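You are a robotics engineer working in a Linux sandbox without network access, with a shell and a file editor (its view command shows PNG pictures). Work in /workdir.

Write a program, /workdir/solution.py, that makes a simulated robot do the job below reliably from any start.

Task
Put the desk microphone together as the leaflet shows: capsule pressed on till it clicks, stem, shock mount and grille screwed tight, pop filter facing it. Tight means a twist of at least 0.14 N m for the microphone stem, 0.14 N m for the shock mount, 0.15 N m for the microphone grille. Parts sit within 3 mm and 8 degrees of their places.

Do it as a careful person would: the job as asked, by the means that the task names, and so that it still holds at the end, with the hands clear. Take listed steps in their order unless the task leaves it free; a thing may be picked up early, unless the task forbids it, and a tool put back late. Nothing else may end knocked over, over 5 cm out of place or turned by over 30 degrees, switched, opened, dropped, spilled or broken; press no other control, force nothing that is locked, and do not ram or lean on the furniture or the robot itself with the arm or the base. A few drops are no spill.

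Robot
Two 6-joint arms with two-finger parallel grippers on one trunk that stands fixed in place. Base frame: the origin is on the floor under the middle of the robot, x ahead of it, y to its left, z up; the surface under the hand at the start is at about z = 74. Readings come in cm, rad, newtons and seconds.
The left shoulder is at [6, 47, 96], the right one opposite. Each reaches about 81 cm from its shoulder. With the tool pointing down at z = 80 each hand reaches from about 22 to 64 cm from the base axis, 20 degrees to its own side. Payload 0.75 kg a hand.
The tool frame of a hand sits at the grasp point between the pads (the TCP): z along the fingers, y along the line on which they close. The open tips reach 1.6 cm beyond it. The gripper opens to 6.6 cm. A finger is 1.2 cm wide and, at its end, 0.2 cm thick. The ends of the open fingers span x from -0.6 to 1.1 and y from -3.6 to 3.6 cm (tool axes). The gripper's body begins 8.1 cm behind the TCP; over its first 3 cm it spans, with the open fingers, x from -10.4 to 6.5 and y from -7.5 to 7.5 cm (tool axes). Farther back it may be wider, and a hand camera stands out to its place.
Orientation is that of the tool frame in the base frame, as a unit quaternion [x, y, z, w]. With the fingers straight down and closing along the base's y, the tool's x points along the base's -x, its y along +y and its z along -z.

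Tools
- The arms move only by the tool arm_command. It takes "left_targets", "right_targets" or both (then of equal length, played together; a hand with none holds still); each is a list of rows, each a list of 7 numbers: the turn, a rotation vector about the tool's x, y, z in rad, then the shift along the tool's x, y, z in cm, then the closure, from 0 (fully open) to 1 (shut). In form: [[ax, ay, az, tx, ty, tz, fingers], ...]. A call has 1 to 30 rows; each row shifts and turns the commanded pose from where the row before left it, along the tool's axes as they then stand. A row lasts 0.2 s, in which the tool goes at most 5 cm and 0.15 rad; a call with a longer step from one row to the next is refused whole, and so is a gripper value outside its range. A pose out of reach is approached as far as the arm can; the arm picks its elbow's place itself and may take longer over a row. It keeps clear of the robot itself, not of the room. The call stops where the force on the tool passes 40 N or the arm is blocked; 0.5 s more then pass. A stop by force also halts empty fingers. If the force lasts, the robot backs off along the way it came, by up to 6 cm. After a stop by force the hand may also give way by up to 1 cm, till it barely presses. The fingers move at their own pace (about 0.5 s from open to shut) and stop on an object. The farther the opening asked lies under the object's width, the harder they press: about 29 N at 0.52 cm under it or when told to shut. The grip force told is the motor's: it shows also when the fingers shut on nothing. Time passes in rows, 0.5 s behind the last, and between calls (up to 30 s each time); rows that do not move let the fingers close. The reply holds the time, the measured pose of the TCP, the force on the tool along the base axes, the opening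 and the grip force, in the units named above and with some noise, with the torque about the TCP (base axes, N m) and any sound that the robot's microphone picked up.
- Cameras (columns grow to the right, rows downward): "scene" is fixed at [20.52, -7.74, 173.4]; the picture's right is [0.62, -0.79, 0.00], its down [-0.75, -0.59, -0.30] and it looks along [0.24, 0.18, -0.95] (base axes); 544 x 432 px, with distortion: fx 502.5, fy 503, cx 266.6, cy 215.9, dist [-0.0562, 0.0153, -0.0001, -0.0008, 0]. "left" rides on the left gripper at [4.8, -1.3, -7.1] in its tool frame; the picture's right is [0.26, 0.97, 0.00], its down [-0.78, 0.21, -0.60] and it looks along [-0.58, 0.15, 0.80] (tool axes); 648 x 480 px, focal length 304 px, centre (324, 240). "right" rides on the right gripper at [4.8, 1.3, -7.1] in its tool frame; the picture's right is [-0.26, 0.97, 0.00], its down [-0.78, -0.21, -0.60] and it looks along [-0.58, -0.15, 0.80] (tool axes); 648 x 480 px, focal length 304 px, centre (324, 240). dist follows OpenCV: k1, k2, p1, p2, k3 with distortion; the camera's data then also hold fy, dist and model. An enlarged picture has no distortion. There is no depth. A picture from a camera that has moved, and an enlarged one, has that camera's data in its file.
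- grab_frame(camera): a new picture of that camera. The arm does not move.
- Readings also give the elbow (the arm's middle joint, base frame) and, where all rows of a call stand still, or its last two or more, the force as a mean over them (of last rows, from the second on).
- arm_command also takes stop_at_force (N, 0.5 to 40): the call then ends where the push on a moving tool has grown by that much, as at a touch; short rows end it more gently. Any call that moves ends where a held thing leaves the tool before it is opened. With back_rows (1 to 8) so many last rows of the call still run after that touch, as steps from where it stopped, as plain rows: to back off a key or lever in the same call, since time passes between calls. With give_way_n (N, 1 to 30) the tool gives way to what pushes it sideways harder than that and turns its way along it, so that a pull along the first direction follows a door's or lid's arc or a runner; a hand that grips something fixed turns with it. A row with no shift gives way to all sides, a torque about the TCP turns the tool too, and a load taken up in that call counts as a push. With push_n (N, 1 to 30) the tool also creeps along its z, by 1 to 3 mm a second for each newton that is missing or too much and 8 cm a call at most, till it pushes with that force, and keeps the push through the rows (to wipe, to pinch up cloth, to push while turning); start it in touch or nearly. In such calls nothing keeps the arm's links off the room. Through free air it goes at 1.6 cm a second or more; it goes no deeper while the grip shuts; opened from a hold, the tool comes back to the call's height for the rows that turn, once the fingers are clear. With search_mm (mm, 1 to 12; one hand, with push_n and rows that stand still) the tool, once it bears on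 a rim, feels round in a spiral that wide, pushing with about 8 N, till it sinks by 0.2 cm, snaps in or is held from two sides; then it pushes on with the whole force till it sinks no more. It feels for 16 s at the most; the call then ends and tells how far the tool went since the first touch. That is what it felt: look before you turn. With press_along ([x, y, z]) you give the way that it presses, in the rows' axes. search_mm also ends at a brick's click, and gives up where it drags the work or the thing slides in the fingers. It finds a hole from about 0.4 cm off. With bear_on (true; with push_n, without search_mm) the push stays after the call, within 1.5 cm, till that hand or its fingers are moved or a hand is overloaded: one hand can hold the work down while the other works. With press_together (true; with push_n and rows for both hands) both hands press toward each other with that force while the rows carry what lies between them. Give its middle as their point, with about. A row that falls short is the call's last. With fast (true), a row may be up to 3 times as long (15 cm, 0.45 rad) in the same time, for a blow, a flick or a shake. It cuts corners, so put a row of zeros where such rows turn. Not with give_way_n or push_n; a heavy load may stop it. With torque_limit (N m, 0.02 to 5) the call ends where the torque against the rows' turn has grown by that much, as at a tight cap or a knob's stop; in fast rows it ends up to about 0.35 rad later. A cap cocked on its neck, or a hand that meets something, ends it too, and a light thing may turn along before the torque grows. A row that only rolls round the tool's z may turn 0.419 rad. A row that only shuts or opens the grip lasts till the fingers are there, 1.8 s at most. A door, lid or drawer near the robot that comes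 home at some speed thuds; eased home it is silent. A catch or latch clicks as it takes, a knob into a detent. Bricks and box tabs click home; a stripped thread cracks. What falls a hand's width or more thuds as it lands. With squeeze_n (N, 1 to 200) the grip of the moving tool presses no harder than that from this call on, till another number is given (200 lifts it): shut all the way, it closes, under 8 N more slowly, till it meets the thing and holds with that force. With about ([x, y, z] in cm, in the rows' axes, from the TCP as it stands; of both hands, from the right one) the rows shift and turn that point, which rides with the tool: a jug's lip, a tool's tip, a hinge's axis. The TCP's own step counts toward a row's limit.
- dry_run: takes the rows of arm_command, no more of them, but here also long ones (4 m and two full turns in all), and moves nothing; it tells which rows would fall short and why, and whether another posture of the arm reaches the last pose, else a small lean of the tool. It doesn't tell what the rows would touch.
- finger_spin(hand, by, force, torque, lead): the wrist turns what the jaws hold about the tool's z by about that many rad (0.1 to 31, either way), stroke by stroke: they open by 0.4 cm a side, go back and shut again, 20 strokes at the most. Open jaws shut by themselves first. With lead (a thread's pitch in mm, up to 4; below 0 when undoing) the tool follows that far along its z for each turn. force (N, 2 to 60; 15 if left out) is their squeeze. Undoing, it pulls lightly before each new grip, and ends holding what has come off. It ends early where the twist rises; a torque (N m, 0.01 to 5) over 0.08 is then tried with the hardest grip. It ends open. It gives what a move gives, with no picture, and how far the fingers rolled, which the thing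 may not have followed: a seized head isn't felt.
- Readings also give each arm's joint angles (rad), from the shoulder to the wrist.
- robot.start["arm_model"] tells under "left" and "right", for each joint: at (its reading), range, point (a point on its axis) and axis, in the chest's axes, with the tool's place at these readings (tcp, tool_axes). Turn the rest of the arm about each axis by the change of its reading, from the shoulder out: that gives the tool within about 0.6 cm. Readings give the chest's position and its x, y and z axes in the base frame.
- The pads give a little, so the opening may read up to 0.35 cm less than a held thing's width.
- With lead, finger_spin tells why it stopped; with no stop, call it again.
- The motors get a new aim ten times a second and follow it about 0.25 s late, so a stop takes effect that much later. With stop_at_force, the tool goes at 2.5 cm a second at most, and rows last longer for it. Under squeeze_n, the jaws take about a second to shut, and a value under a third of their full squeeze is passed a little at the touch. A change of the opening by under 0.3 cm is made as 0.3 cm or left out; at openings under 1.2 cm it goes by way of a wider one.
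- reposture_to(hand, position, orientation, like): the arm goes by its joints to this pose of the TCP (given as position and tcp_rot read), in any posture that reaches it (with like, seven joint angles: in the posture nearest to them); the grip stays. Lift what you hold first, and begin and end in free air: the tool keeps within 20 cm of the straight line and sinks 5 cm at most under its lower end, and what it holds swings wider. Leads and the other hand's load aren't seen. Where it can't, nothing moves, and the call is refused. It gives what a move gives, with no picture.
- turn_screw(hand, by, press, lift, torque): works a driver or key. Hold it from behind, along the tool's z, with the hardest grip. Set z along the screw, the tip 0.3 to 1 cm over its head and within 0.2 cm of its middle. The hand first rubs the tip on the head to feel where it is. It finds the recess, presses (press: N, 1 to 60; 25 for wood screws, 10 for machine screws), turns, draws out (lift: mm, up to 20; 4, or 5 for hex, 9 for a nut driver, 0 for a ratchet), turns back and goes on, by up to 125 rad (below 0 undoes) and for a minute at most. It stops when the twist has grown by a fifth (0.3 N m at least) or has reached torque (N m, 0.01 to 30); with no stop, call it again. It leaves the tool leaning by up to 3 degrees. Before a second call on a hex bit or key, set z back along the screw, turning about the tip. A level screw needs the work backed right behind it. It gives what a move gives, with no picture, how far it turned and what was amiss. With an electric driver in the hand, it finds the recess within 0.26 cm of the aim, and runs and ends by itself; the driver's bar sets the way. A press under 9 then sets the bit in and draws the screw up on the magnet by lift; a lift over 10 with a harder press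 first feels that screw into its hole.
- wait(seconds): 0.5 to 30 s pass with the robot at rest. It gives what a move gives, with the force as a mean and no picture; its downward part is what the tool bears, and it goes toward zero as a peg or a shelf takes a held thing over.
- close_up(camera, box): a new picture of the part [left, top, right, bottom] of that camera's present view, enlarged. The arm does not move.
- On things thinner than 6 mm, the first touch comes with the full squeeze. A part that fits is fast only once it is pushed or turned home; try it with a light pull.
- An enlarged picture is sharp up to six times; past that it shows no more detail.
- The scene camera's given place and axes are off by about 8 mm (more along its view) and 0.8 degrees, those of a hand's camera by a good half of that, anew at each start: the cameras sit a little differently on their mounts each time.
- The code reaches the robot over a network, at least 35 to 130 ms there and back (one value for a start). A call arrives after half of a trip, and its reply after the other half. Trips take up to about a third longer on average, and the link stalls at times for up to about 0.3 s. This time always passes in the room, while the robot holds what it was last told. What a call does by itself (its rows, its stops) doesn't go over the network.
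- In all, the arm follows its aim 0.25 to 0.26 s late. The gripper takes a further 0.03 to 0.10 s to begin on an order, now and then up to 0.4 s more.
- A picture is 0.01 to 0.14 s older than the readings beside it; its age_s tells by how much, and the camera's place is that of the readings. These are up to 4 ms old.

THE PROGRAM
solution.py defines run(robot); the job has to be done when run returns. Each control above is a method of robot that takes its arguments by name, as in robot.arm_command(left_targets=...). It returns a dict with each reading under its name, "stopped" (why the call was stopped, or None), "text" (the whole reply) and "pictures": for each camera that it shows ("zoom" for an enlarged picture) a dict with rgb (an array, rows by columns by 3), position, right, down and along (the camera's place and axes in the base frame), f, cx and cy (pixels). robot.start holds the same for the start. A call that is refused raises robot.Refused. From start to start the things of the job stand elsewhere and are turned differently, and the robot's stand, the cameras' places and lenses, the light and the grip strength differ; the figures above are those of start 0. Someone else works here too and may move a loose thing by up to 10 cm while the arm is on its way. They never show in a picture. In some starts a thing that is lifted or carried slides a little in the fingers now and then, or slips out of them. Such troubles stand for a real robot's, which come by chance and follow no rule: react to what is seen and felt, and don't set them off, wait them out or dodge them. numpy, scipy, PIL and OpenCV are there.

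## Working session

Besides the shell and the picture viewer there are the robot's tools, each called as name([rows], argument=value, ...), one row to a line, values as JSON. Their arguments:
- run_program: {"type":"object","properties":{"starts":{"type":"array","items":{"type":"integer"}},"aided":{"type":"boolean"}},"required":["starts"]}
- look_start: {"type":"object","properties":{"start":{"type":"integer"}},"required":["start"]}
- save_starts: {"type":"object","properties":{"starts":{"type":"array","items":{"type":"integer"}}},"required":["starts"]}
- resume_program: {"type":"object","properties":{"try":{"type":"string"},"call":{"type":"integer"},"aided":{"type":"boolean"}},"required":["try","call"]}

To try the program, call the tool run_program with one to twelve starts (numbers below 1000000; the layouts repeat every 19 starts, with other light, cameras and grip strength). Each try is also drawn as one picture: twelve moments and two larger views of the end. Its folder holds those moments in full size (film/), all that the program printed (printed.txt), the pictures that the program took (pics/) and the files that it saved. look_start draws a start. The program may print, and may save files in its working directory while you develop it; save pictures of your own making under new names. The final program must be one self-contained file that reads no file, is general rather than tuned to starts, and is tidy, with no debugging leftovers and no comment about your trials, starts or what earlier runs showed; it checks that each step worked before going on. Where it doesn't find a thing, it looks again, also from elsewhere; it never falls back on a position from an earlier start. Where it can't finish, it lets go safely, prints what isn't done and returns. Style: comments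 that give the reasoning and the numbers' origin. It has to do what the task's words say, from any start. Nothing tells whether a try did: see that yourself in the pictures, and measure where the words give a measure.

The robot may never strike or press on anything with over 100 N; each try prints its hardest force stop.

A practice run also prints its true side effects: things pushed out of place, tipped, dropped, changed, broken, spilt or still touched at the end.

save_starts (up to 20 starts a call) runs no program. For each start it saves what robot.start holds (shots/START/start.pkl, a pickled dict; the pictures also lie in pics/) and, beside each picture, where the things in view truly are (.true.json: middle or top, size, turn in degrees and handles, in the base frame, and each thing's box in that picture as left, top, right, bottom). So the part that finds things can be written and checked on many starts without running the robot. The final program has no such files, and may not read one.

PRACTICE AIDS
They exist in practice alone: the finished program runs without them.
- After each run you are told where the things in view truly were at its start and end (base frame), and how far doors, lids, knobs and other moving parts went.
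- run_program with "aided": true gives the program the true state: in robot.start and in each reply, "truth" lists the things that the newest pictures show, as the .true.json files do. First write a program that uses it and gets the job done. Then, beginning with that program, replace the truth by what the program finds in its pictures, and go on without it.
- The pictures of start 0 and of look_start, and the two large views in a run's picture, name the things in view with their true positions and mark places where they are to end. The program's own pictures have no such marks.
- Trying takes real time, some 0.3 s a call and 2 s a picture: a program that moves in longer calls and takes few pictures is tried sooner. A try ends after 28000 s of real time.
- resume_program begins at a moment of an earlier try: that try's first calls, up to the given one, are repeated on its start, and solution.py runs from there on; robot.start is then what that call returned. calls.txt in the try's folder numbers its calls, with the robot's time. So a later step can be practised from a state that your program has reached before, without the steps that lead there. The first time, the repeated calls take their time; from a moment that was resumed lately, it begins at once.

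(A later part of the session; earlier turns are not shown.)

```bash
cd /workdir; cat src/c_vision.py
```

```text
# ---------------------------------------------------------------- pictures

DESK = grid(np.arange(26, 66, 2), np.arange(-44, 30, 2)) + UP * TABLE  # mostly bare table


def camera_pose(data):
    T = shift(data["position"])
    T[:3, :3] = Rotation.from_matrix(np.c_[data["right"], data["down"], data["along"]]).as_matrix()
    return T


def dimness(colours):
    """A gain that lifts edges on dark parts to about the strength of those on bright ones."""
    return 8 / np.sqrt(colours.mean(-1) + 4)


def facings(normals):
    """Which of eight directions each edge faces."""
    return np.round(bearing(normals) * 8 / np.pi).astype(int) % 8


class Picture:
    """A pinhole picture, its camera's pose, and the solids (with their poses) known to be in the way."""

    def __init__(self, data, pose, blockers=()):
        self.pose, self.blockers = pose, list(blockers)
        self.focal, self.centre = data["f"], np.array([data["cx"], data["cy"]])
        self.size = np.array(data["rgb"].shape[1::-1])
        self.smooth = cv2.GaussianBlur(data["rgb"].astype("f4"), (0, 0), 1.0)

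        # The strength of the edges that face each of eight directions, capped so that all clear ones count alike.
        across, down = (cv2.Sobel(self.smooth, -1, *order) / 8 for order in ((1, 0), (0, 1)))
        gain = dimness(self.smooth)
        along = [norm(across * math.cos(k * np.pi / 8) + down * math.sin(k * np.pi / 8)) * gain for k in range(8)]
        levels = (np.clip((along[k] - 0.7 * along[k - 4] - 1) * 64, 0, 255).astype(np.uint8) for k in range(8))
        self.facing = np.array([cv2.dilate(level, None) for level in levels])

        # Each pixel's brightness, blueness and redness, as logs of ratios to the table's colour.
        logs, pixels = np.log(self.smooth + 4), self.project(DESK)
        seen = self.inside(pixels) & ~self.blocked(DESK, self.blockers)
        table = np.median(self.lookup(logs, pixels[seen]) if seen.any() else logs.reshape(-1, 3), 0)
        self.tints = (logs - table) @ np.array([[1 / 3, -1, 1], [1 / 3, 0, -1], [1 / 3, 1, 0]], "f4")
        self.bare = (abs(self.tints - [-0.15, -0.02, 0]) < [0.5, 0.13, 0.065]).all(-1)  # the table, lit or shaded

    @property
    def eye(self):
        return self.pose[:3, 3]

    def project(self, points):
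        local = (points - self.eye) @ self.pose[:3, :3]
        return self.focal * local[..., :2] / np.maximum(local[..., 2:], 0.1) + self.centre

    def ray(self, pixel):
        return self.pose[:3, :3] @ np.r_[(pixel - self.centre) / self.focal, 1]

    def onto(self, pixel, height):
        """The point at that height which the pixel shows (a far one if it looks upward)."""
        ray = self.ray(pixel)
        return self.eye + ray * (height - self.eye[2]) / min(ray[2], -1e-3)

    def scale(self, point):
        """Pixels per cm at that point."""
        return self.focal / norm(point - self.eye)

    def inside(self, pixels, border=3):
        return ((pixels > border) & (pixels < self.size - 1 - border)).all(-1)

    def lookup(self, image, pixels):
        pixels = np.clip(pixels + 0.5, 0, self.size - 1).astype(int)
        return image[pixels[..., 1], pixels[..., 0]]

    def blocked(self, points, blockers):
        hidden, rays = np.zeros(len(points), bool), points - self.eye
        rays /= norm(rays)[:, None]
        for solid, T in blockers:
            towards = apply(T, solid.centre) - self.eye
            close = towards @ towards - (rays @ towards) ** 2 < solid.radius ** 2
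            if close.any():
                back = inverse(T)
                hidden[close] |= solid.hides(apply(back, self.eye), apply(back, points[close]))
        return hidden

    def behind(self, pieces):
        """The same picture, with these solids in the way too."""
        other = copy.copy(self)
        other.blockers = self.blockers + pieces
        return other

    def shows(self, name, T):
        """Whether most of the part would be in view at that pose."""
        points = apply(T, SKIN[name][::len(SKIN[name]) // 20])
        return (self.inside(self.project(points)) & ~self.blocked(points, self.blockers)).mean() > 0.6

    def mask(self, pieces):
        """The pixels covered by these solids, each with its pose."""
        mask = np.zeros(self.size[::-1], np.uint8)
        for solid, T in pieces:
            corners = apply(T, solid.corners)
            if ((corners - self.eye) @ self.pose[:3, 2]).max() > 1:
                cv2.fillConvexPoly(mask, cv2.convexHull(self.project(corners).round().astype("i4")), 1)
        return mask

    def outline(self, solids, T, spacing):
        """The visible edge points of a shape at pose T, their pixels and the edges' normals in the picture."""
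        points, directions = outline(solids, apply(inverse(T), self.eye), spacing)
        points = apply(T, points)
        pixels = self.project(points)
        along = self.project(points + 0.01 * directions @ T[:3, :3].T) - pixels
        normals = along[:, ::-1] * [1, -1] / (norm(along)[:, None] + 1e-9)
        seen = self.inside(pixels) & ~self.blocked(points, self.blockers)
        return points[seen], pixels[seen], normals[seen]

    def match(self, pixels, normals, radius):
        """The best mean strength of edges along an outline moved by up to radius (px), and that move."""
        width = 2 * int(radius) + 1
        scores = sum(cv2.getRectSubPix(self.facing[way], (width, width), pixel, patchType=cv2.CV_32F)
                     for way, pixel in zip(facings(normals), pixels.round()))
        _, score, _, where = cv2.minMaxLoc(scores)
        return score / 255 / len(pixels), np.array(where) - width // 2

    def edges(self, pixels, normals, spread):
        """How far along each normal (px) the likeliest edge lies, and a weight from its strength."""
        reach = int(3 * spread) + 2
        steps = np.arange(-reach - 1, reach + 2)
        line = pixels[:, None] + normals[:, None] * steps[:, None]
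        aside = (normals[:, ::-1] * [1, -1])[:, None]
        profile = sum(cv2.remap(self.smooth, (line + k * aside).astype("f4"), None, cv2.INTER_LINEAR,
                                borderMode=cv2.BORDER_REPLICATE) for k in (-1.5, 0, 1.5)) / 3
        slope = norm(profile[:, 2:] - profile[:, :-2]) / 2
        before, here, after = slope[:, :-2], slope[:, 1:-1], slope[:, 2:]
        strength = here * dimness(profile[:, 2:-2])
        peaks = (here >= after) & (here > before) & (strength > 1.5)  # the grain stays under 1.5
        merit = peaks * np.sqrt(strength) * np.exp(-0.5 * (steps[2:-2] / spread) ** 2)
        best = np.arange(len(pixels)), merit.argmax(1)
        a, b, c = before[best], here[best], after[best]
        found = merit[best] > 0.3
        offsets = steps[2:-2][best[1]] + 0.5 * (a - c) / (a - 2 * b + c - 1e-9)
        return np.where(found, offsets, 0), found * np.minimum(strength[best] / 8, 1)


class Fit:
    """The pose near a guess at which a shape's edges lie best on a picture's.

    sigma tells how far the guess may be off: three turns about the axes of frame, then three shifts along them.
    The search begins at start, and looks for edges as far as reach (cm) at first. quality is the share of the
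    visible outline that ends on an edge, merit the same less a toll for straying from the guess, and
    information the inverse covariance that the picture gives.
    """

    def __init__(self, picture, solids, guess, sigma, reach=0.4, frame=None, start=None):
        frame = shift(guess[:3, 3]) if frame is None else frame
        to_frame = np.kron(np.eye(2), frame[:3, :3].T)
        to_frame[3:, :3] = frame[:3, :3].T @ np.cross(np.eye(3), (frame - guess)[:3, 3]).T
        prior = to_frame.T @ np.diag(1 / np.square(sigma)) @ to_frame
        scale = picture.scale(guess[:3, 3])
        self.pose, self.information = guess if start is None else start, np.zeros((6, 6))
        self.quality = self.merit = 0.0
        close = max(1, 0.05 * scale)  # the shapes are good to about 0.05 cm
        for spread in np.geomspace(max(reach * scale, 2), 1.5 * close, 7):
            points, pixels, normals = picture.outline(solids, self.pose, 4 / scale)
            if len(points) < 10:
                return
            offsets, strengths = picture.edges(pixels, normals, spread)
            motions = [np.cross(axis, points - self.pose[:3, 3]) for axis in np.eye(3)] + list(np.eye(3))
            J = np.array([((picture.project(points + 1e-3 * m) - pixels) * normals).sum(1) / 1e-3 for m in motions]).T
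            change, gone = np.zeros(6), difference(guess, self.pose)
            for _ in range(4):
                misses = offsets - J @ change
                weights = strengths / (1 + (2 * misses / spread) ** 2) ** 2 / spread ** 2
                self.information = J.T @ (J * weights[:, None])
                change = np.linalg.solve(self.information + prior, J.T @ (weights * offsets) - prior @ gone)
            self.pose = nudged(self.pose, change)
        self.quality = np.mean((abs(misses) < close) & (strengths > 0.2))
        self.merit = self.quality - 0.005 * gone @ prior @ gone


DRAWS = np.random.default_rng(0).normal(size=(20, 1000, 6))


def best_fit(picture, solids, guess, sigma, frame=None):
    """A single fit may cling to a shadow, or to the wrong one of two close edges. So poses are drawn from all
    over the guess's range, and fits are begun at the 24 distinct ones whose outlines lie most on edges."""
    frame = shift(guess[:3, 3]) if frame is None else frame
    best = Fit(picture, solids, guess, sigma, 0.2, frame)
    points, _, normals = picture.outline(solids, guess, 3 / picture.scale(guess[:3, 3]))
    if len(points) < 20:
        return best
    some = np.linspace(0, len(points) - 1, 100).astype(int)
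    points, ways = apply(inverse(frame), points[some]), facings(normals[some])
    moves, scores = np.zeros((*DRAWS.shape[:2], 4, 4)) + np.eye(4), []
    for draws, M in zip(1.2 * DRAWS, moves):
        M[:, :3] = np.dstack([Rotation.from_rotvec(draws[:, :3] * sigma[:3]).as_matrix(), draws[:, 3:] * sigma[3:]])
        pixels = picture.project(np.c_[points, np.ones(100)] @ (frame @ M)[:, :3].transpose(0, 2, 1))
        x, y = np.clip(pixels + 0.5, 0, picture.size - 1).astype(int).T
        scores.append(picture.facing[ways[:, None], y, x].mean(0) / 255 - 0.005 * np.square(draws).sum(1))
    moves = moves.reshape(-1, 4, 4)[np.argsort(-np.ravel(scores))[:1000]]
    places = np.array([apply(M, points[::20]) for M in moves])
    for _ in range(24):
        if len(moves):
            fit = Fit(picture, solids, guess, sigma, 0.12, frame, frame @ moves[0] @ inverse(frame) @ guess)
            best = max(best, fit, key=lambda fit: fit.merit)
            distinct = norm(places - places[0]).max(1) > 0.1 + 0.3 * min(sigma[3], 0.7)
            moves, places = moves[distinct], places[distinct]
    return best


def sighted(picture, solids, guess, span):
    """The guess, swung about the camera to where the shape's outline matches best within span (rad).

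    This is for a camera whose aim is not yet known: its error moves and rolls the whole picture.
    """
    _, pixels, normals = picture.outline(solids, guess, 6 / picture.scale(guess[:3, 3]))
    if len(pixels) < 20:
        return guess
    centre = pixels.mean(0)
    _, move, roll = max(((*picture.match((pixels - centre) @ about(2, roll)[:2, :2].T * size + centre, normals,
                                         span * picture.focal), roll)
                         for roll in np.linspace(-span / 2, span / 2, 2 * int(span / 0.06) + 1)
                         for size in np.linspace(0.94, 1.06, 7)), key=lambda match: match[0])
    ray = picture.ray(centre) / norm(picture.ray(centre))
    swing = aligning(ray, picture.ray(centre + move)) @ turn(ray * roll)
    return shift(picture.eye) @ swing @ shift(-picture.eye) @ guess


def best_match(picture, name, guess, radius):
    """How well the part's outline matches at best when shifted level by up to radius, and the pose there."""
    centre = middle(name, guess)
    _, pixels, normals = picture.outline(SHAPES[name], guess, HEIGHT[name] ** 0.5 / 5)
    if len(pixels) < 20:
        return 0, guess
    score, move = picture.match(pixels, normals, radius * picture.scale(centre))
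    return score, shift(picture.onto(picture.project(centre) + move, centre[2]) - centre) @ guess


def likeness(picture, name, fit):
    """The fit's quality, lowered where the colour is wrong or there is no table round it (as in the leaflet)."""
    mask = picture.mask([(solid, fit.pose) for solid in SHAPES[name]])
    clear = picture.mask(picture.blockers) == 0
    inner = (cv2.erode(mask, None) > 0) & clear
    around = (cv2.dilate(mask, None, iterations=int(picture.scale(fit.pose[:3, 3]))) > mask) & clear
    if not inner.any() or not around.any():
        return 0
    wrong = norm((np.median(picture.tints[inner], 0) - TINTS[name]) / TINT_SPREAD[name])
    return fit.quality * np.exp(-(wrong / 2.5) ** 2) * min(1, 0.5 + picture.bare[around].mean())


def refined(picture, name, guess, tilting=0.01):
    """The likeness and the pose of the part, fitted from a close guess."""
    fit = Fit(picture, SHAPES[name], guess, [tilting, tilting, 0.15, 0.5, 0.5, 0.15 + 2 * tilting])
    return likeness(picture, name, fit), fit.pose


def candidates(picture, name, stances, unexplained):
    """Poses at which the part may be, anywhere in the picture, in any of its stances (heading and tilt).

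    The picture is searched in tiles of 4 degrees, within which the outline hardly changes.
    """
    tile, matches, fits = picture.focal / 14, [], []
    room = distance_transform_edt(~unexplained)
    for pixel in grid(*(np.arange(tile / 2, size, tile) for size in picture.size))[:, :2]:
        spot = picture.onto(pixel, TABLE + HEIGHT[name] / 3)
        if picture.lookup(room, pixel) < 0.7 * tile and 20 < spot[0] < 78 and abs(spot[1]) < 46:
            matches += [best_match(picture, name, resting(name, spot, *stance), 0.7 * tile / picture.scale(spot))
                        for stance in stances]
    for _, T in sorted(matches, key=lambda match: -match[0]):
        if len(fits) < 12 and all(norm(difference(T, other) * [3, 3, 3, 1, 1, 1]) > 1.5 for other in fits):
            fits.append(T)
    return [T for _, T in sorted((refined(picture, name, T) for T in fits), key=lambda found: -found[0])[:5]]


class Calibration:
    """Sightings of the base and of the fingers by the hand cameras, and the arms' errors that explain them."""

    # Expected sizes: the readings are "2 to 6 degrees" off, the cameras half a degree and half a cm.
    SIGMA = np.r_[0.03, 0.012, 0.015, 0.05, 0.03, 0.05, [0.01] * 3, [0.5] * 3]

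    def __init__(self, arms, guess):
        self.arms, self.guess, self.sightings, self.fingers = arms, guess, [], {}
        self.change = np.zeros(3)  # how the base is turned and shifted on the table, from the guess

    def base(self, change=None):
        return nudged(self.guess, np.r_[0, 0, self.change if change is None else change, 0])

    def add_base(self, arm, picture, fit):
        axes = np.kron(np.eye(2), picture.pose[:3, :3])
        # Play in the joints adds about 0.1 degree and 0.1 cm to what the picture leaves open.
        covariance = np.linalg.inv(axes.T @ fit.information @ axes) + np.diag([0.002 ** 2] * 3 + [0.1 ** 2] * 3)
        self.sightings.append((self.arms.index(arm), arm.q - arm.errors[:6], inverse(picture.pose) @ fit.pose,
                               np.linalg.inv(np.linalg.cholesky(covariance))))
        self.solve()

    def add_fingers(self, arm, pictures):
        """In the median of pictures from many poses only the fingers stay sharp."""
        picture = copy.copy(pictures[0])
        picture.smooth = np.median([p.smooth for p in pictures], 0)
        lines = np.r_[FINGER_LINES, FINGER_LINES * [1, -1, 1]]
        points = np.linspace(lines[:, 0], lines[:, 1], 10)
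        for spread in (8, 5, 3, 2):
            picture.pose = arm.on_mount(arm.errors)
            pixels = picture.project(points)
            along = np.gradient(pixels, axis=0).reshape(-1, 2)
            pixels, normals = pixels.reshape(-1, 2), along[:, ::-1] * [1, -1] / norm(along)[:, None]
            offsets, strengths = picture.edges(pixels, normals, spread)
            self.fingers[self.arms.index(arm)] = (picture, points.reshape(-1, 3), pixels + normals * offsets[:, None],
                                                  normals * strengths[:, None] / spread)
            self.solve()

    def solve(self):
        x = least_squares(self.misfit, np.r_[self.arms[0].errors, self.arms[1].errors, self.change],
                          loss="soft_l1", f_scale=2, x_scale="jac", ftol=1e-4).x
        self.arms[0].errors, self.arms[1].errors, self.change = x[:12], x[12:24], x[24:]

    def misfit(self, x):
        errors, base = x[:24].reshape(2, 12), self.base(x[24:])
        mounts = [arm.on_mount(own) for arm, own in zip(self.arms, errors)]
        misses = [weight @ difference(seen, inverse(self.arms[k].chain.tool(q + errors[k, :6]) @ mounts[k]) @ base)
                  for k, q, seen, weight in self.sightings]
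        for k, (picture, points, pixels, normals) in self.fingers.items():
            picture.pose = mounts[k]
            misses.append(((picture.project(points) - pixels) * normals).sum(1))
        return np.concatenate([*misses, (errors / self.SIGMA).ravel(), x[24:] / [0.03, 1.5, 1.5]])
```

```bash
cd /workdir; cat src/d_arm.py src/e_cell.py
```

```text
# ---------------------------------------------------------------- the arms

OPEN = 6.6
LINK_RADIUS = 4.5


def about(axis, angles):
    """Rotation matrices about y (axis 1) or z (axis 2), for one angle or many."""
    R = np.zeros(np.shape(angles) + (3, 3))
    i, j = (axis + 1) % 3, (axis + 2) % 3
    R[..., axis, axis] = 1
    R[..., i, i] = R[..., j, j] = np.cos(angles)
    R[..., j, i] = np.sin(angles)
    R[..., i, j] = -np.sin(angles)
    return R


class Chain:
    """An arm's geometry: shoulder swing and lift, elbow, and a ball wrist (twist, bend, roll).

    The left arm reads its swing, twist and roll the other way round; here both count like the right.
    """

    JOINTS = [0, 1, 3, 4, 5, 6]  # the readings' third joint is fixed

    def __init__(self, model, chest):
        points = np.array(model["point"]) + chest
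        self.shoulder = points[1]
        upper = points[3] - points[1]
        self.lengths = norm(np.array([upper, points[5] - points[3], model["tcp"] + chest - points[5]]))
        self.kink = np.arccos(upper[2] / self.lengths[0]) - model["at"][1]
        self.signs = np.where([1, 0, 0, 1, 0, 1], model["axis"][0][2], 1)
        # The ranges less a margin for the zero errors; it is least at the shoulder's lift, which far reaches need.
        margin = np.array([0.2, 0.05, 0.2, 0.2, 0.2, 0.2])
        self.limits = np.array(model["range"])[self.JOINTS].T + [margin, -margin]
        self.limits[0, 4] = 0.25  # with the wrist near straight, small turns take wild swings of twist and roll

    def links(self, q):
        """The elbow's and the wrist's places and the tool's pose, for one set of angles or many."""
        q = np.moveaxis(q, -1, 0)
        swing = about(2, q[0])
        forearm = swing @ about(1, q[1] + q[2])
        elbow = self.shoulder + self.lengths[0] * (swing @ about(1, q[1] + self.kink))[..., 2]
        wrist = elbow + self.lengths[1] * forearm[..., 2]
        T = np.zeros(q.shape[1:] + (4, 4)) + np.eye(4)
        T[..., :3, :3] = forearm @ about(2, q[3]) @ about(1, q[4]) @ about(2, q[5])
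        T[..., :3, 3] = wrist + self.lengths[2] * T[..., :3, 2]
        return elbow, wrist, T

    def tool(self, q):
        return self.links(q)[2]

    def to_wrist(self, T):
        return T[..., :3, 3] - self.lengths[2] * T[..., :3, 2] - self.shoulder

    def spare(self, T):
        """How much farther the arm could stretch at that tool pose."""
        return self.lengths[:2].sum() - norm(self.to_wrist(T))

    def angles(self, T):
        """The joint angles for one tool pose or many (stretching as far as it goes)."""
        wrist, (upper, fore, _) = self.to_wrist(T), self.lengths
        elbow = np.arccos(np.clip((norm(wrist) ** 2 - upper ** 2 - fore ** 2) / (2 * upper * fore), -1, 1))
        lift = (np.arctan2(norm(wrist[..., :2]), wrist[..., 2])
                - np.arctan2(fore * np.sin(elbow), upper + fore * np.cos(elbow)))
        R = about(1, -lift - elbow) @ about(2, -bearing(wrist)) @ T[..., :3, :3]
        twist = bearing(R[..., 2])
        R = about(2, -twist) @ R
        return np.stack([bearing(wrist), lift - self.kink, elbow + self.kink, twist,
                         np.arctan2(R[..., 0, 2], R[..., 2, 2]), np.arctan2(R[..., 1, 0], R[..., 1, 1])], -1)

    def reaches(self, T, spare=0.4):
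        """Whether the joints are in range at that tool pose, with so much stretch left."""
        q = self.angles(T)
        return (self.spare(T) >= spare) & ((q > self.limits[0]) & (q < self.limits[1])).all(-1)

    def within(self, T, spare=1.0):
        """The pose, drawn level toward the shoulder as far as it takes to leave that much stretch."""
        wrist = self.to_wrist(T)
        most = np.sqrt(max((self.lengths[:2].sum() - spare) ** 2 - wrist[2] ** 2, 0))
        return shift(wrist * [1, 1, 0] * min(0, most / norm(wrist[:2]) - 1)) @ T

    def backed(self, T, distance):
        """The pose from which the hand comes in to T: steeper than a leaning hand points, to pass over things."""
        direction = UP - T[:3, 2]
        return self.within(shift(distance * direction / norm(direction)) @ T, min(1, self.spare(T)))


class Arm:
    """One arm and its camera, moved in true poses: the readings corrected by the calibration."""

    def __init__(self, robot, side):
        self.robot, self.side = robot, side
        self.readings = robot.start
        self.chain = Chain(robot.start["arm_model"][side], np.array(robot.start["chest position"]))
        self.mount = inverse(self.read_pose()) @ camera_pose(robot.start["pictures"][side])
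        self.errors = np.zeros(12)  # the joints' zero errors, then the turn and shift of the camera on its mount
        self.forget_slack()
        self.gap = OPEN  # the opening asked for
        self.load, self.held = None, np.eye(4)  # the name of the part in the fingers, and its pose in the tool frame
        self.way = None  # how it was taken
        self.clicked = False  # whether something was heard to snap home as this arm moved

    def forget_slack(self):
        self.slack = np.zeros(6)  # how far friction leaves each joint behind its command
        self.doubt = np.full(6, 10.0)  # the variance of that estimate

    def read(self, name):
        return self.readings[f"{self.side}_{name}"]

    def read_pose(self):
        return shift(self.read("position")) @ turn(Rotation.from_quat(self.read("tcp_rot")).as_rotvec())

    @property
    def q(self):
        """The true joint angles. The pose reads finer than the joints, except with the wrist straight."""
        coarse = np.array(self.read("joint angles"))[Chain.JOINTS] * self.chain.signs
        fine = self.chain.angles(self.read_pose())
        return (fine if abs(fine - coarse).max() < 0.02 else coarse) + self.errors[:6]

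    @property
    def pose(self):
        return self.chain.tool(self.q)

    def pieces(self):
        return finger_pieces(self.pose, self.read("finger_gap"))

    def skin(self):
        """Points on the hand and forearm, for the other arm to keep clear of."""
        elbow, wrist, T = self.chain.links(self.q)
        line = np.r_[np.linspace(elbow, wrist, 10), np.linspace(wrist, apply(T, -12 * UP), 4)]
        tube = (line[:, None] + LINK_RADIUS * np.r_[np.eye(3), -np.eye(3)]).reshape(-1, 3)
        return np.concatenate([tube, apply(T, GRIPPER_SKIN)] + [apply(P, solid.corners) for solid, P in self.pieces()])

    def distances(self, q, gap, points):
        """How far the points lie from the forearm, hand and load at these joint angles, up to 5 cm.

        The fingers work close to things and are guided by eye, so they are granted 0.7 cm.
        """
        elbow, wrist, T = self.chain.links(q)
        share = np.clip((points - wrist) @ (elbow - wrist) / self.chain.lengths[1] ** 2, 0, 1)
        distances = np.minimum(norm(points - wrist - share[:, None] * (elbow - wrist)) - LINK_RADIUS, 5)
        local = apply(inverse(T), points)
        near = (abs(local - [-2, 0, -6]) < [14, 13, 21]).all(1)
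        local = local[near]
        folded = np.c_[local[:, 0], abs(local[:, 1]) - gap / 2, local[:, 2]]
        distances[near] = np.min(
            [distances[near], norm(local - np.clip(local, -20 * UP, -13 * UP)) - LINK_RADIUS]
            + [solid.distance(local) for solid in GRIPPER] + [solid.distance(folded) + 0.7 for _, solid in FINGERS[3:]]
            + [solid.distance(apply(inverse(self.held), local)) + 0.7 for solid in SHAPES.get(self.load, [])], 0)
        return distances

    def clearance(self, q, gap, points):
        """The least distance from the points and from the table."""
        T = self.chain.tool(q)
        finger = FINGER.reshape(-1, 3) + Y * gap / 2
        tips = apply(T, np.r_[finger, finger * [1, -1, 1]])
        if self.load:
            tips = np.r_[tips, apply(T @ self.held, CORNERS[self.load]) + 0.5 * UP]
        lowest = min(tips[:, 2].min() + 0.7, apply(T, GRIPPER_SKIN)[:, 2].min())
        return min(lowest - TABLE, self.distances(q, gap, points).min())

    def heading(self, point):
        return bearing(point - self.chain.shoulder)

    def on_mount(self, errors):
        """The camera's true pose in the tool frame, given these errors."""
        return shift(errors[9:]) @ self.mount @ turn(errors[6:9])

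    def look(self):
        data = self.robot.grab_frame(camera=self.side)["pictures"][self.side]
        return Picture(data, self.pose @ self.on_mount(self.errors), self.pieces())

    def viewpoint(self, target, aside, lean, roll, distance):
        """A tool pose from which the camera sees the target in the upper part of its picture, above the fingers."""
        aim = self.mount[:3, :3] @ [0, -0.42, 1]
        sight = hand_pose(self.heading(target) + aside, lean)
        T = sight @ turn(UP * roll) @ aligning(aim / norm(aim), UP)
        return placed(T, target - distance * sight[:3, 2] - T[:3, :3] @ self.mount[:3, 3])

    def send(self, steps, **options):
        """Run rows (turn and shift) with the present grip; tells why they were stopped, if they were."""
        rows = [[*map(float, step), 1 - self.gap / OPEN] for step in steps]
        for first in range(0, len(rows), 30):
            self.readings = self.robot.arm_command(**{f"{self.side}_targets": rows[first:first + 30]}, **options)
            self.clicked |= "snap" in str(self.readings.get("heard"))
            if self.readings["stopped"]:
                self.forget_slack()  # a stop resets the command to the reading
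                break
        return self.readings["stopped"]

    def lag(self, q):
        """Sag and friction band of each joint (rad). Both grow with the lever of the hand's weight; the
        factors are the command less the reading, over moves in both directions at several reaches."""
        elbow, _, T = self.chain.links(q)
        out = np.array([np.cos(q[0]), np.sin(q[0]), 0])
        levers = np.array([0, (T[:3, 3] - self.chain.shoulder) @ out, (T[:3, 3] - elbow) @ out, 0, 0, 0])
        return -1e-3 * levers * [0, 0.39, 0.28, 0, 0, 0], 1e-3 * (abs(levers) * [0, 0.285, 0.25, 0, 0, 0] + [2, 0, 0, 3, 4, 3])

    def follow(self, path, touching=False, lead=1, **options):
        """Go through these joint angles, one row each, leading every joint by its sag and friction."""
        start, slack, steps = self.q, self.slack, []
        command = self.chain.tool(start - self.errors[:6] + slack + self.lag(start)[0])
        for q in path:
            sag, band = self.lag(q)
            sense = np.clip((q - start) / 2e-3, -1, 1)
            slack = lead * (sense * band + (1 - abs(sense)) * np.clip(self.slack, -band, band))
            change = difference(command, self.chain.tool(q - self.errors[:6] + slack + sag))
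            count = int(max(norm(change[:3]) / 0.145, norm(change[3:]) / 4.8)) + 1  # a row's limits
            for _ in range(count):
                steps.append((change.reshape(2, 3) @ command[:3, :3]).ravel() / count)
                command = nudged(command, change / count)
        stopped = self.send(steps, **options)
        if not stopped:
            self.slack = q + slack - self.q
        if not stopped and not touching:
            # In free air a joint that moved trails by just its band; what is left over is an error of the estimate.
            moved = self.q - start
            seen = np.where((abs(moved) > 3e-3) & (moved * (q - start) > 0), np.sign(moved) * band,
                            np.clip(self.slack, -band, band))
            self.doubt += 0.05 + (abs(q - start).max() / 0.1) ** 2
            gain = self.doubt / (self.doubt + 1) * (seen != self.slack)
            self.slack += gain * (seen - self.slack)
            self.doubt *= 1 - gain
        return stopped

    def line(self, goal, step=1.5):
        start = self.pose
        change = difference(start, goal)
        count = int(max(norm(change[:3]) / 0.1, norm(change[3:]) / step)) + 1
        return [self.chain.angles(nudged(start, change * k / count)) for k in range(1, count + 1)]

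    def arc(self, corners):
        """Joint angles from corner to corner, spaced to 1.6 cm and 0.12 rad of the tool: a stretched arm
        that is driven faster trails so far that it counts as blocked."""
        path = []
        for a, b in zip(corners, corners[1:]):
            fine = np.linspace(a, b, 60)
            T = self.chain.tool(fine)
            turned = Rotation.from_matrix(T[1:, :3, :3] @ T[:-1, :3, :3].transpose(0, 2, 1)).magnitude()
            rows = np.r_[0, np.cumsum(np.maximum(norm(np.diff(T[:, :3, 3], axis=0)) / 1.6, turned / 0.12))]
            for share in np.interp(np.linspace(0, rows[-1], int(rows[-1]) + 2)[1:], rows, np.linspace(0, 1, 60)):
                path.append(a + (b - a) * share)
        return path

    def move(self, goal, **options):
        return self.follow(self.line(goal), **options)

    def glide(self, goal, step=1.0):
        """A straight move in short calls, each aimed anew; it keeps within about 0.1 cm of the line."""
        start = self.pose
        change = difference(start, goal)
        count = int(norm(change[3:]) / step) + 1
        for k in range(1, count + 1):
            self.move(nudged(start, change * k / count))

    def ease(self):
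        """Take the command back to where the arm stands, so that it neither pushes nor creeps on when jolted."""
        self.follow([self.q], touching=True, lead=0)

    def lower(self, goal, deepest, give=0.25):
        """Feel straight down through goal until the hand trails by give, which takes a few newtons, or is
        deepest below it. Returns the height over goal at which it ended."""
        aim = height = self.pose[2, 3] - goal[2, 3]
        while height - aim < give and height > -deepest:
            aim = min(aim, height) - 0.2
            self.move(shift(UP * aim) @ goal, touching=True)
            height = self.pose[2, 3] - goal[2, 3]
        return height

    def fingers(self, gap):
        self.gap = min(gap, OPEN)
        self.send([np.zeros(6)])
        return self.read("finger_gap")



# ---------------------------------------------------------------- the work place

ORDER = ("stem", "mount", "body", "capsule", "grille", "foam", "post", "filter")  # as in the leaflet
LYING = {name: 90 * DEG for name in ORDER} | {"stem": 100 * DEG, "filter": 93 * DEG}  # the tilt of a part on its side
CELLS = grid(np.arange(20, 84), np.arange(-46, 47)) + UP * TABLE


def stances(name, fallen):
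    """The headings and tilts in which to look for a part. The stem is laid out lying, the others standing."""
    standing = [(heading, 0) for heading in np.arange(0, 360, 360 if name in ROUND else 8) * DEG]
    if name not in ORDER or not (fallen or name == "stem"):
        return standing
    lying = [(heading, LYING[name]) for heading in np.arange(0, 360, 12) * DEG]
    return standing + lying + [(0, np.pi)] * (fallen and name in ROUND)


class Cell:
    """What is known of the work place, how it is found out, and how a hand gets about in it."""

    def __init__(self, robot):
        self.robot = robot
        self.left, self.right = self.arms = Arm(robot, "left"), Arm(robot, "right")
        self.first_view = robot.start["pictures"]["scene"]
        self.scene = camera_pose(self.first_view)  # the scene camera's pose, corrected once the hands have seen the base
        self.poses = {}  # of the parts that are not in a hand
        self.built, self.fast = ["base"], ["base"]  # the parts that are on their seats, and those that are home
        self.refuted = []  # parts and places at which a hand has not found them
        # Points on all else that stands on the table. Until that is mapped, the hands stay 15 cm up
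        # and short of the far edge, where the leaflet stands.
        self.others = CELLS[::3] + UP * np.where(CELLS[::3, :1] > 65, 27, 15)
        self.homes = {arm: self.home(arm) for arm in self.arms}

    # ---- getting about

    def obstacles(self, arm=None, without=()):
        points = [apply(T, SKIN[name]) for name, T in self.poses.items() if name not in without]
        return np.concatenate([self.others] + points + [other.skin() for other in self.arms if arm and other is not arm])

    def home(self, arm):
        """Folded up by the shoulder, swung to where the arm hides least of the table from the scene camera."""
        q = arm.chain.angles(placed(hand_pose(0), arm.chain.shoulder + [22, 0, 8]))
        rays = np.linspace(DESK[::5], self.scene[:3, 3], 30)
        swung = [q + np.eye(6)[0] * angle * DEG for angle in (0, 25, -25, 50, -50, 75, -75)]
        return min(swung, key=lambda q: (arm.distances(q, OPEN, rays.reshape(-1, 3)) < 3).reshape(30, -1).any(0).sum())

    def route(self, arm, goal):
        """The lowest way to these joint angles that keeps 2.5 cm from everything, or as much as its ends do.

        Only a short way is direct; others pass at least 11 cm up, over any loose part that has been moved unseen.
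        """
        points, start, routes = self.obstacles(arm), arm.q, []
        least = 12.6 + (GRIPS[arm.load][0] if arm.load else 0)
        options = list(itertools.product(least + np.array([0, 4, 8, 13, 19]), (0, 8, 18)))
        short = norm((arm.chain.tool(goal) - arm.pose)[:2, 3]) < 5
        for height, inward in [(0, 0)] * int(short) + options:
            vias = []
            for q in (start, goal):
                T = arm.chain.tool(q)
                T[2, 3] = max(T[2, 3], TABLE + height)
                via = arm.chain.angles(arm.chain.within(T, 0.5 + inward))
                vias.append(via if via[4] > 0.25 and abs(via - q)[3:].max() < 0.8 else np.r_[via[:3], q[3:]])
            path = arm.arc([start, *vias, goal] if height else [start, goal])
            room = np.array([arm.clearance(q, arm.gap, points) for q in [start] + path])
            rows = np.arange(len(room))
            wanted = np.minimum(2.5, np.minimum(room[0] + 0.25 * rows, room[-1] + 0.25 * rows[::-1]) - 0.3)
            routes.append(((room - wanted).min(), path))
            if routes[-1][0] >= 0:
                break
        margin, path = max(routes, key=lambda route: route[0])
        if margin < -1.8:
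            raise Trouble(f"no free way for the {arm.side} hand")
        return path

    def travel(self, arm, goal):
        """Go to these joint angles, round whatever is known."""
        for _ in range(3):
            if abs(arm.q - goal).max() < 0.01 or not arm.follow(self.route(arm, goal)):
                return
            if arm.load and arm.read("finger_gap") < 0.3:
                break
        raise Trouble(f"the {arm.side} hand was stopped on its way")

    def use(self, arm):
        """Get the other arm out of the way."""
        for other in self.arms:
            if other is not arm and abs(other.q - self.homes[other]).max() > 0.1:
                self.travel(other, self.homes[other])

    def view(self, arm, target, aside=0, lean=30, roll=0, distance=32):
        """A picture of the target from the free viewpoint nearest to the one asked for (degrees, cm), if any."""
        asked, points = np.array([aside, lean, distance]), self.obstacles(arm)
        options = itertools.product((-25, -12, 0, 12, 25), range(10, 61, 5), (26, 29, 32, 36, 40))
        for aside, lean, distance in sorted(options, key=lambda option: norm((option - asked) / [25, 15, 8])):
            T = arm.viewpoint(target, aside * DEG, lean * DEG, roll * DEG, distance)
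            q = arm.chain.angles(T)
            if arm.chain.reaches(T, 2.5) and abs(q[3]) < 1.3 and arm.clearance(q, OPEN, points) > 3:
                self.travel(arm, q)
                return [arm.look()]
        return []

    # ---- finding things

    def overview(self):
        """One sharp picture of the work area, pieced together from enlargements of the scene camera's view."""
        self.use(None)
        whole = Picture(self.first_view, camera_pose(self.first_view))
        zoom = 11 / whole.scale(DESK.mean(0))  # 11 px per cm shows the smallest part 23 px wide
        area = CELLS[CELLS[:, 0] < 77][::7]
        pixels = whole.project(np.r_[area, area + UP * 8])
        pixels = pixels[whole.inside(pixels)]
        low, tile = pixels.min(0), whole.size / zoom
        size = (np.ptp(pixels, axis=0) * zoom).astype(int)
        centre = (whole.centre - low) * zoom
        canvas = np.full((size[1], size[0], 3), 128, np.uint8)
        for index in np.unique((pixels - low) // (0.9 * tile), axis=0):
            corner = np.clip(low + (0.9 * index - 0.05) * tile, 0, whole.size - tile)
            piece = self.robot.close_up(camera="scene", box=[int(v) for v in (*corner, *(corner + tile))])["pictures"]["zoom"]
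            k = whole.focal * zoom / piece["f"]
            cv2.warpAffine(piece["rgb"], np.c_[np.eye(2) * k, centre - k * np.array([piece["cx"], piece["cy"]])],
                           tuple(size.tolist()), canvas, borderMode=cv2.BORDER_TRANSPARENT)
        return Picture(dict(rgb=canvas, f=whole.focal * zoom, cx=centre[0], cy=centre[1]), self.scene)

    def sweep(self, aside=0):
        """Pictures of the whole table from the hands."""
        pictures = []
        for arm, y in ((self.left, 14), (self.right, -16)):
            self.use(arm)
            for x in (34, 48, 62):
                pictures += self.view(arm, np.array([x, y, TABLE]), aside)
        return pictures

    def look(self, arm):
        """A picture from the hand, with the other hand as a thing in the way."""
        other = self.left if arm is self.right else self.right
        return arm.look().behind(other.pieces() + [(solid, other.pose) for solid in GRIPPER])

    def pieces(self, without=()):
        return [(solid, T) for name, T in self.poses.items() if name not in without for solid in SHAPES[name]]

    def judge(self, name, guess, pictures):
        """The mean likeness in the three best of the nearest pictures that show the place, and the best fit."""
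        centre, fits = middle(name, guess), []
        if centre[0] > 75 or abs(centre[1]) > 46 or any(
                other == name and norm(place - centre) < 1.5 for other, place in self.refuted):
            return 0, guess
        for picture in sorted(pictures, key=lambda picture: -picture.scale(centre)):
            picture = picture.behind(self.pieces([name]))
            if len(fits) < 6 and picture.shows(name, guess):
                fits.append(refined(picture, name, best_match(picture, name, guess, 1.5)[1]))
        fits = sorted(fits, key=lambda fit: -fit[0])[:3]
        return (np.mean([score for score, _ in fits]), fits[0][1]) if fits else (0, guess)

    def identify(self, names, pictures, fallen=False):
        """Search one picture after the other for these parts; all pictures judge what is found."""
        for picture in pictures:
            names = [name for name in names if name not in self.poses]
            if not names:
                return
            unexplained = ~picture.bare & (cv2.dilate(picture.mask(self.pieces() + picture.blockers), None, iterations=4) == 0)
            found = [(*self.judge(name, T, pictures), name)
                     for name in names for T in candidates(picture, name, stances(name, fallen), unexplained)]
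            for score, T, name in sorted(found, key=lambda one: -one[0]):
                apart = all(solid.distance(apply(inverse(P), middle(name, T))) > 0.5 for solid, P in self.pieces())
                if score > 0.42 and apart and name not in self.poses:
                    self.poses[name] = T

    def outside_parts(self, points):
        """Which points lie more than 1.5 cm beside every known part, seen from above."""
        skins = np.concatenate([apply(T, SKIN[name]) for name, T in self.poses.items()])
        return KDTree(skins[:, :2]).query(points[:, :2])[0] > 1.5

    def chart(self, pictures):
        """Map what else stands about: a cell holds something up to where a picture sees the table through it."""
        voxels = CELLS[:, None] + UP * np.arange(0.5, 28)[:, None]
        free, taken = np.zeros((2, *voxels.shape[:2]))
        for picture in pictures:
            known = picture.mask(self.pieces() + picture.blockers) > 0
            pixels, scale = picture.project(voxels), picture.scale(voxels)
            inside = picture.inside(pixels)
            free += inside & (picture.lookup(distance_transform_edt(picture.bare & ~known), pixels) > 0.5 * scale)
            taken += (inside & ~picture.lookup(picture.bare, pixels)
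                      & (picture.lookup(distance_transform_edt(~known), pixels) > scale))
        solid = np.cumprod(free <= 0.1 * taken, 1) > 0
        solid &= (solid & (taken > 0))[:, :3].any(1)[:, None]
        solid &= self.outside_parts(CELLS)[:, None]
        # What has other things behind it is carved too little; nothing stands free that is much taller than wide.
        solid = solid.reshape(64, 93, -1)
        solid &= np.arange(28) < 4.5 + 3.5 * distance_transform_edt(solid[..., 0])[..., None]
        self.others = voxels[(solid & ~binary_erosion(solid, border_value=1)).reshape(free.shape)]
```

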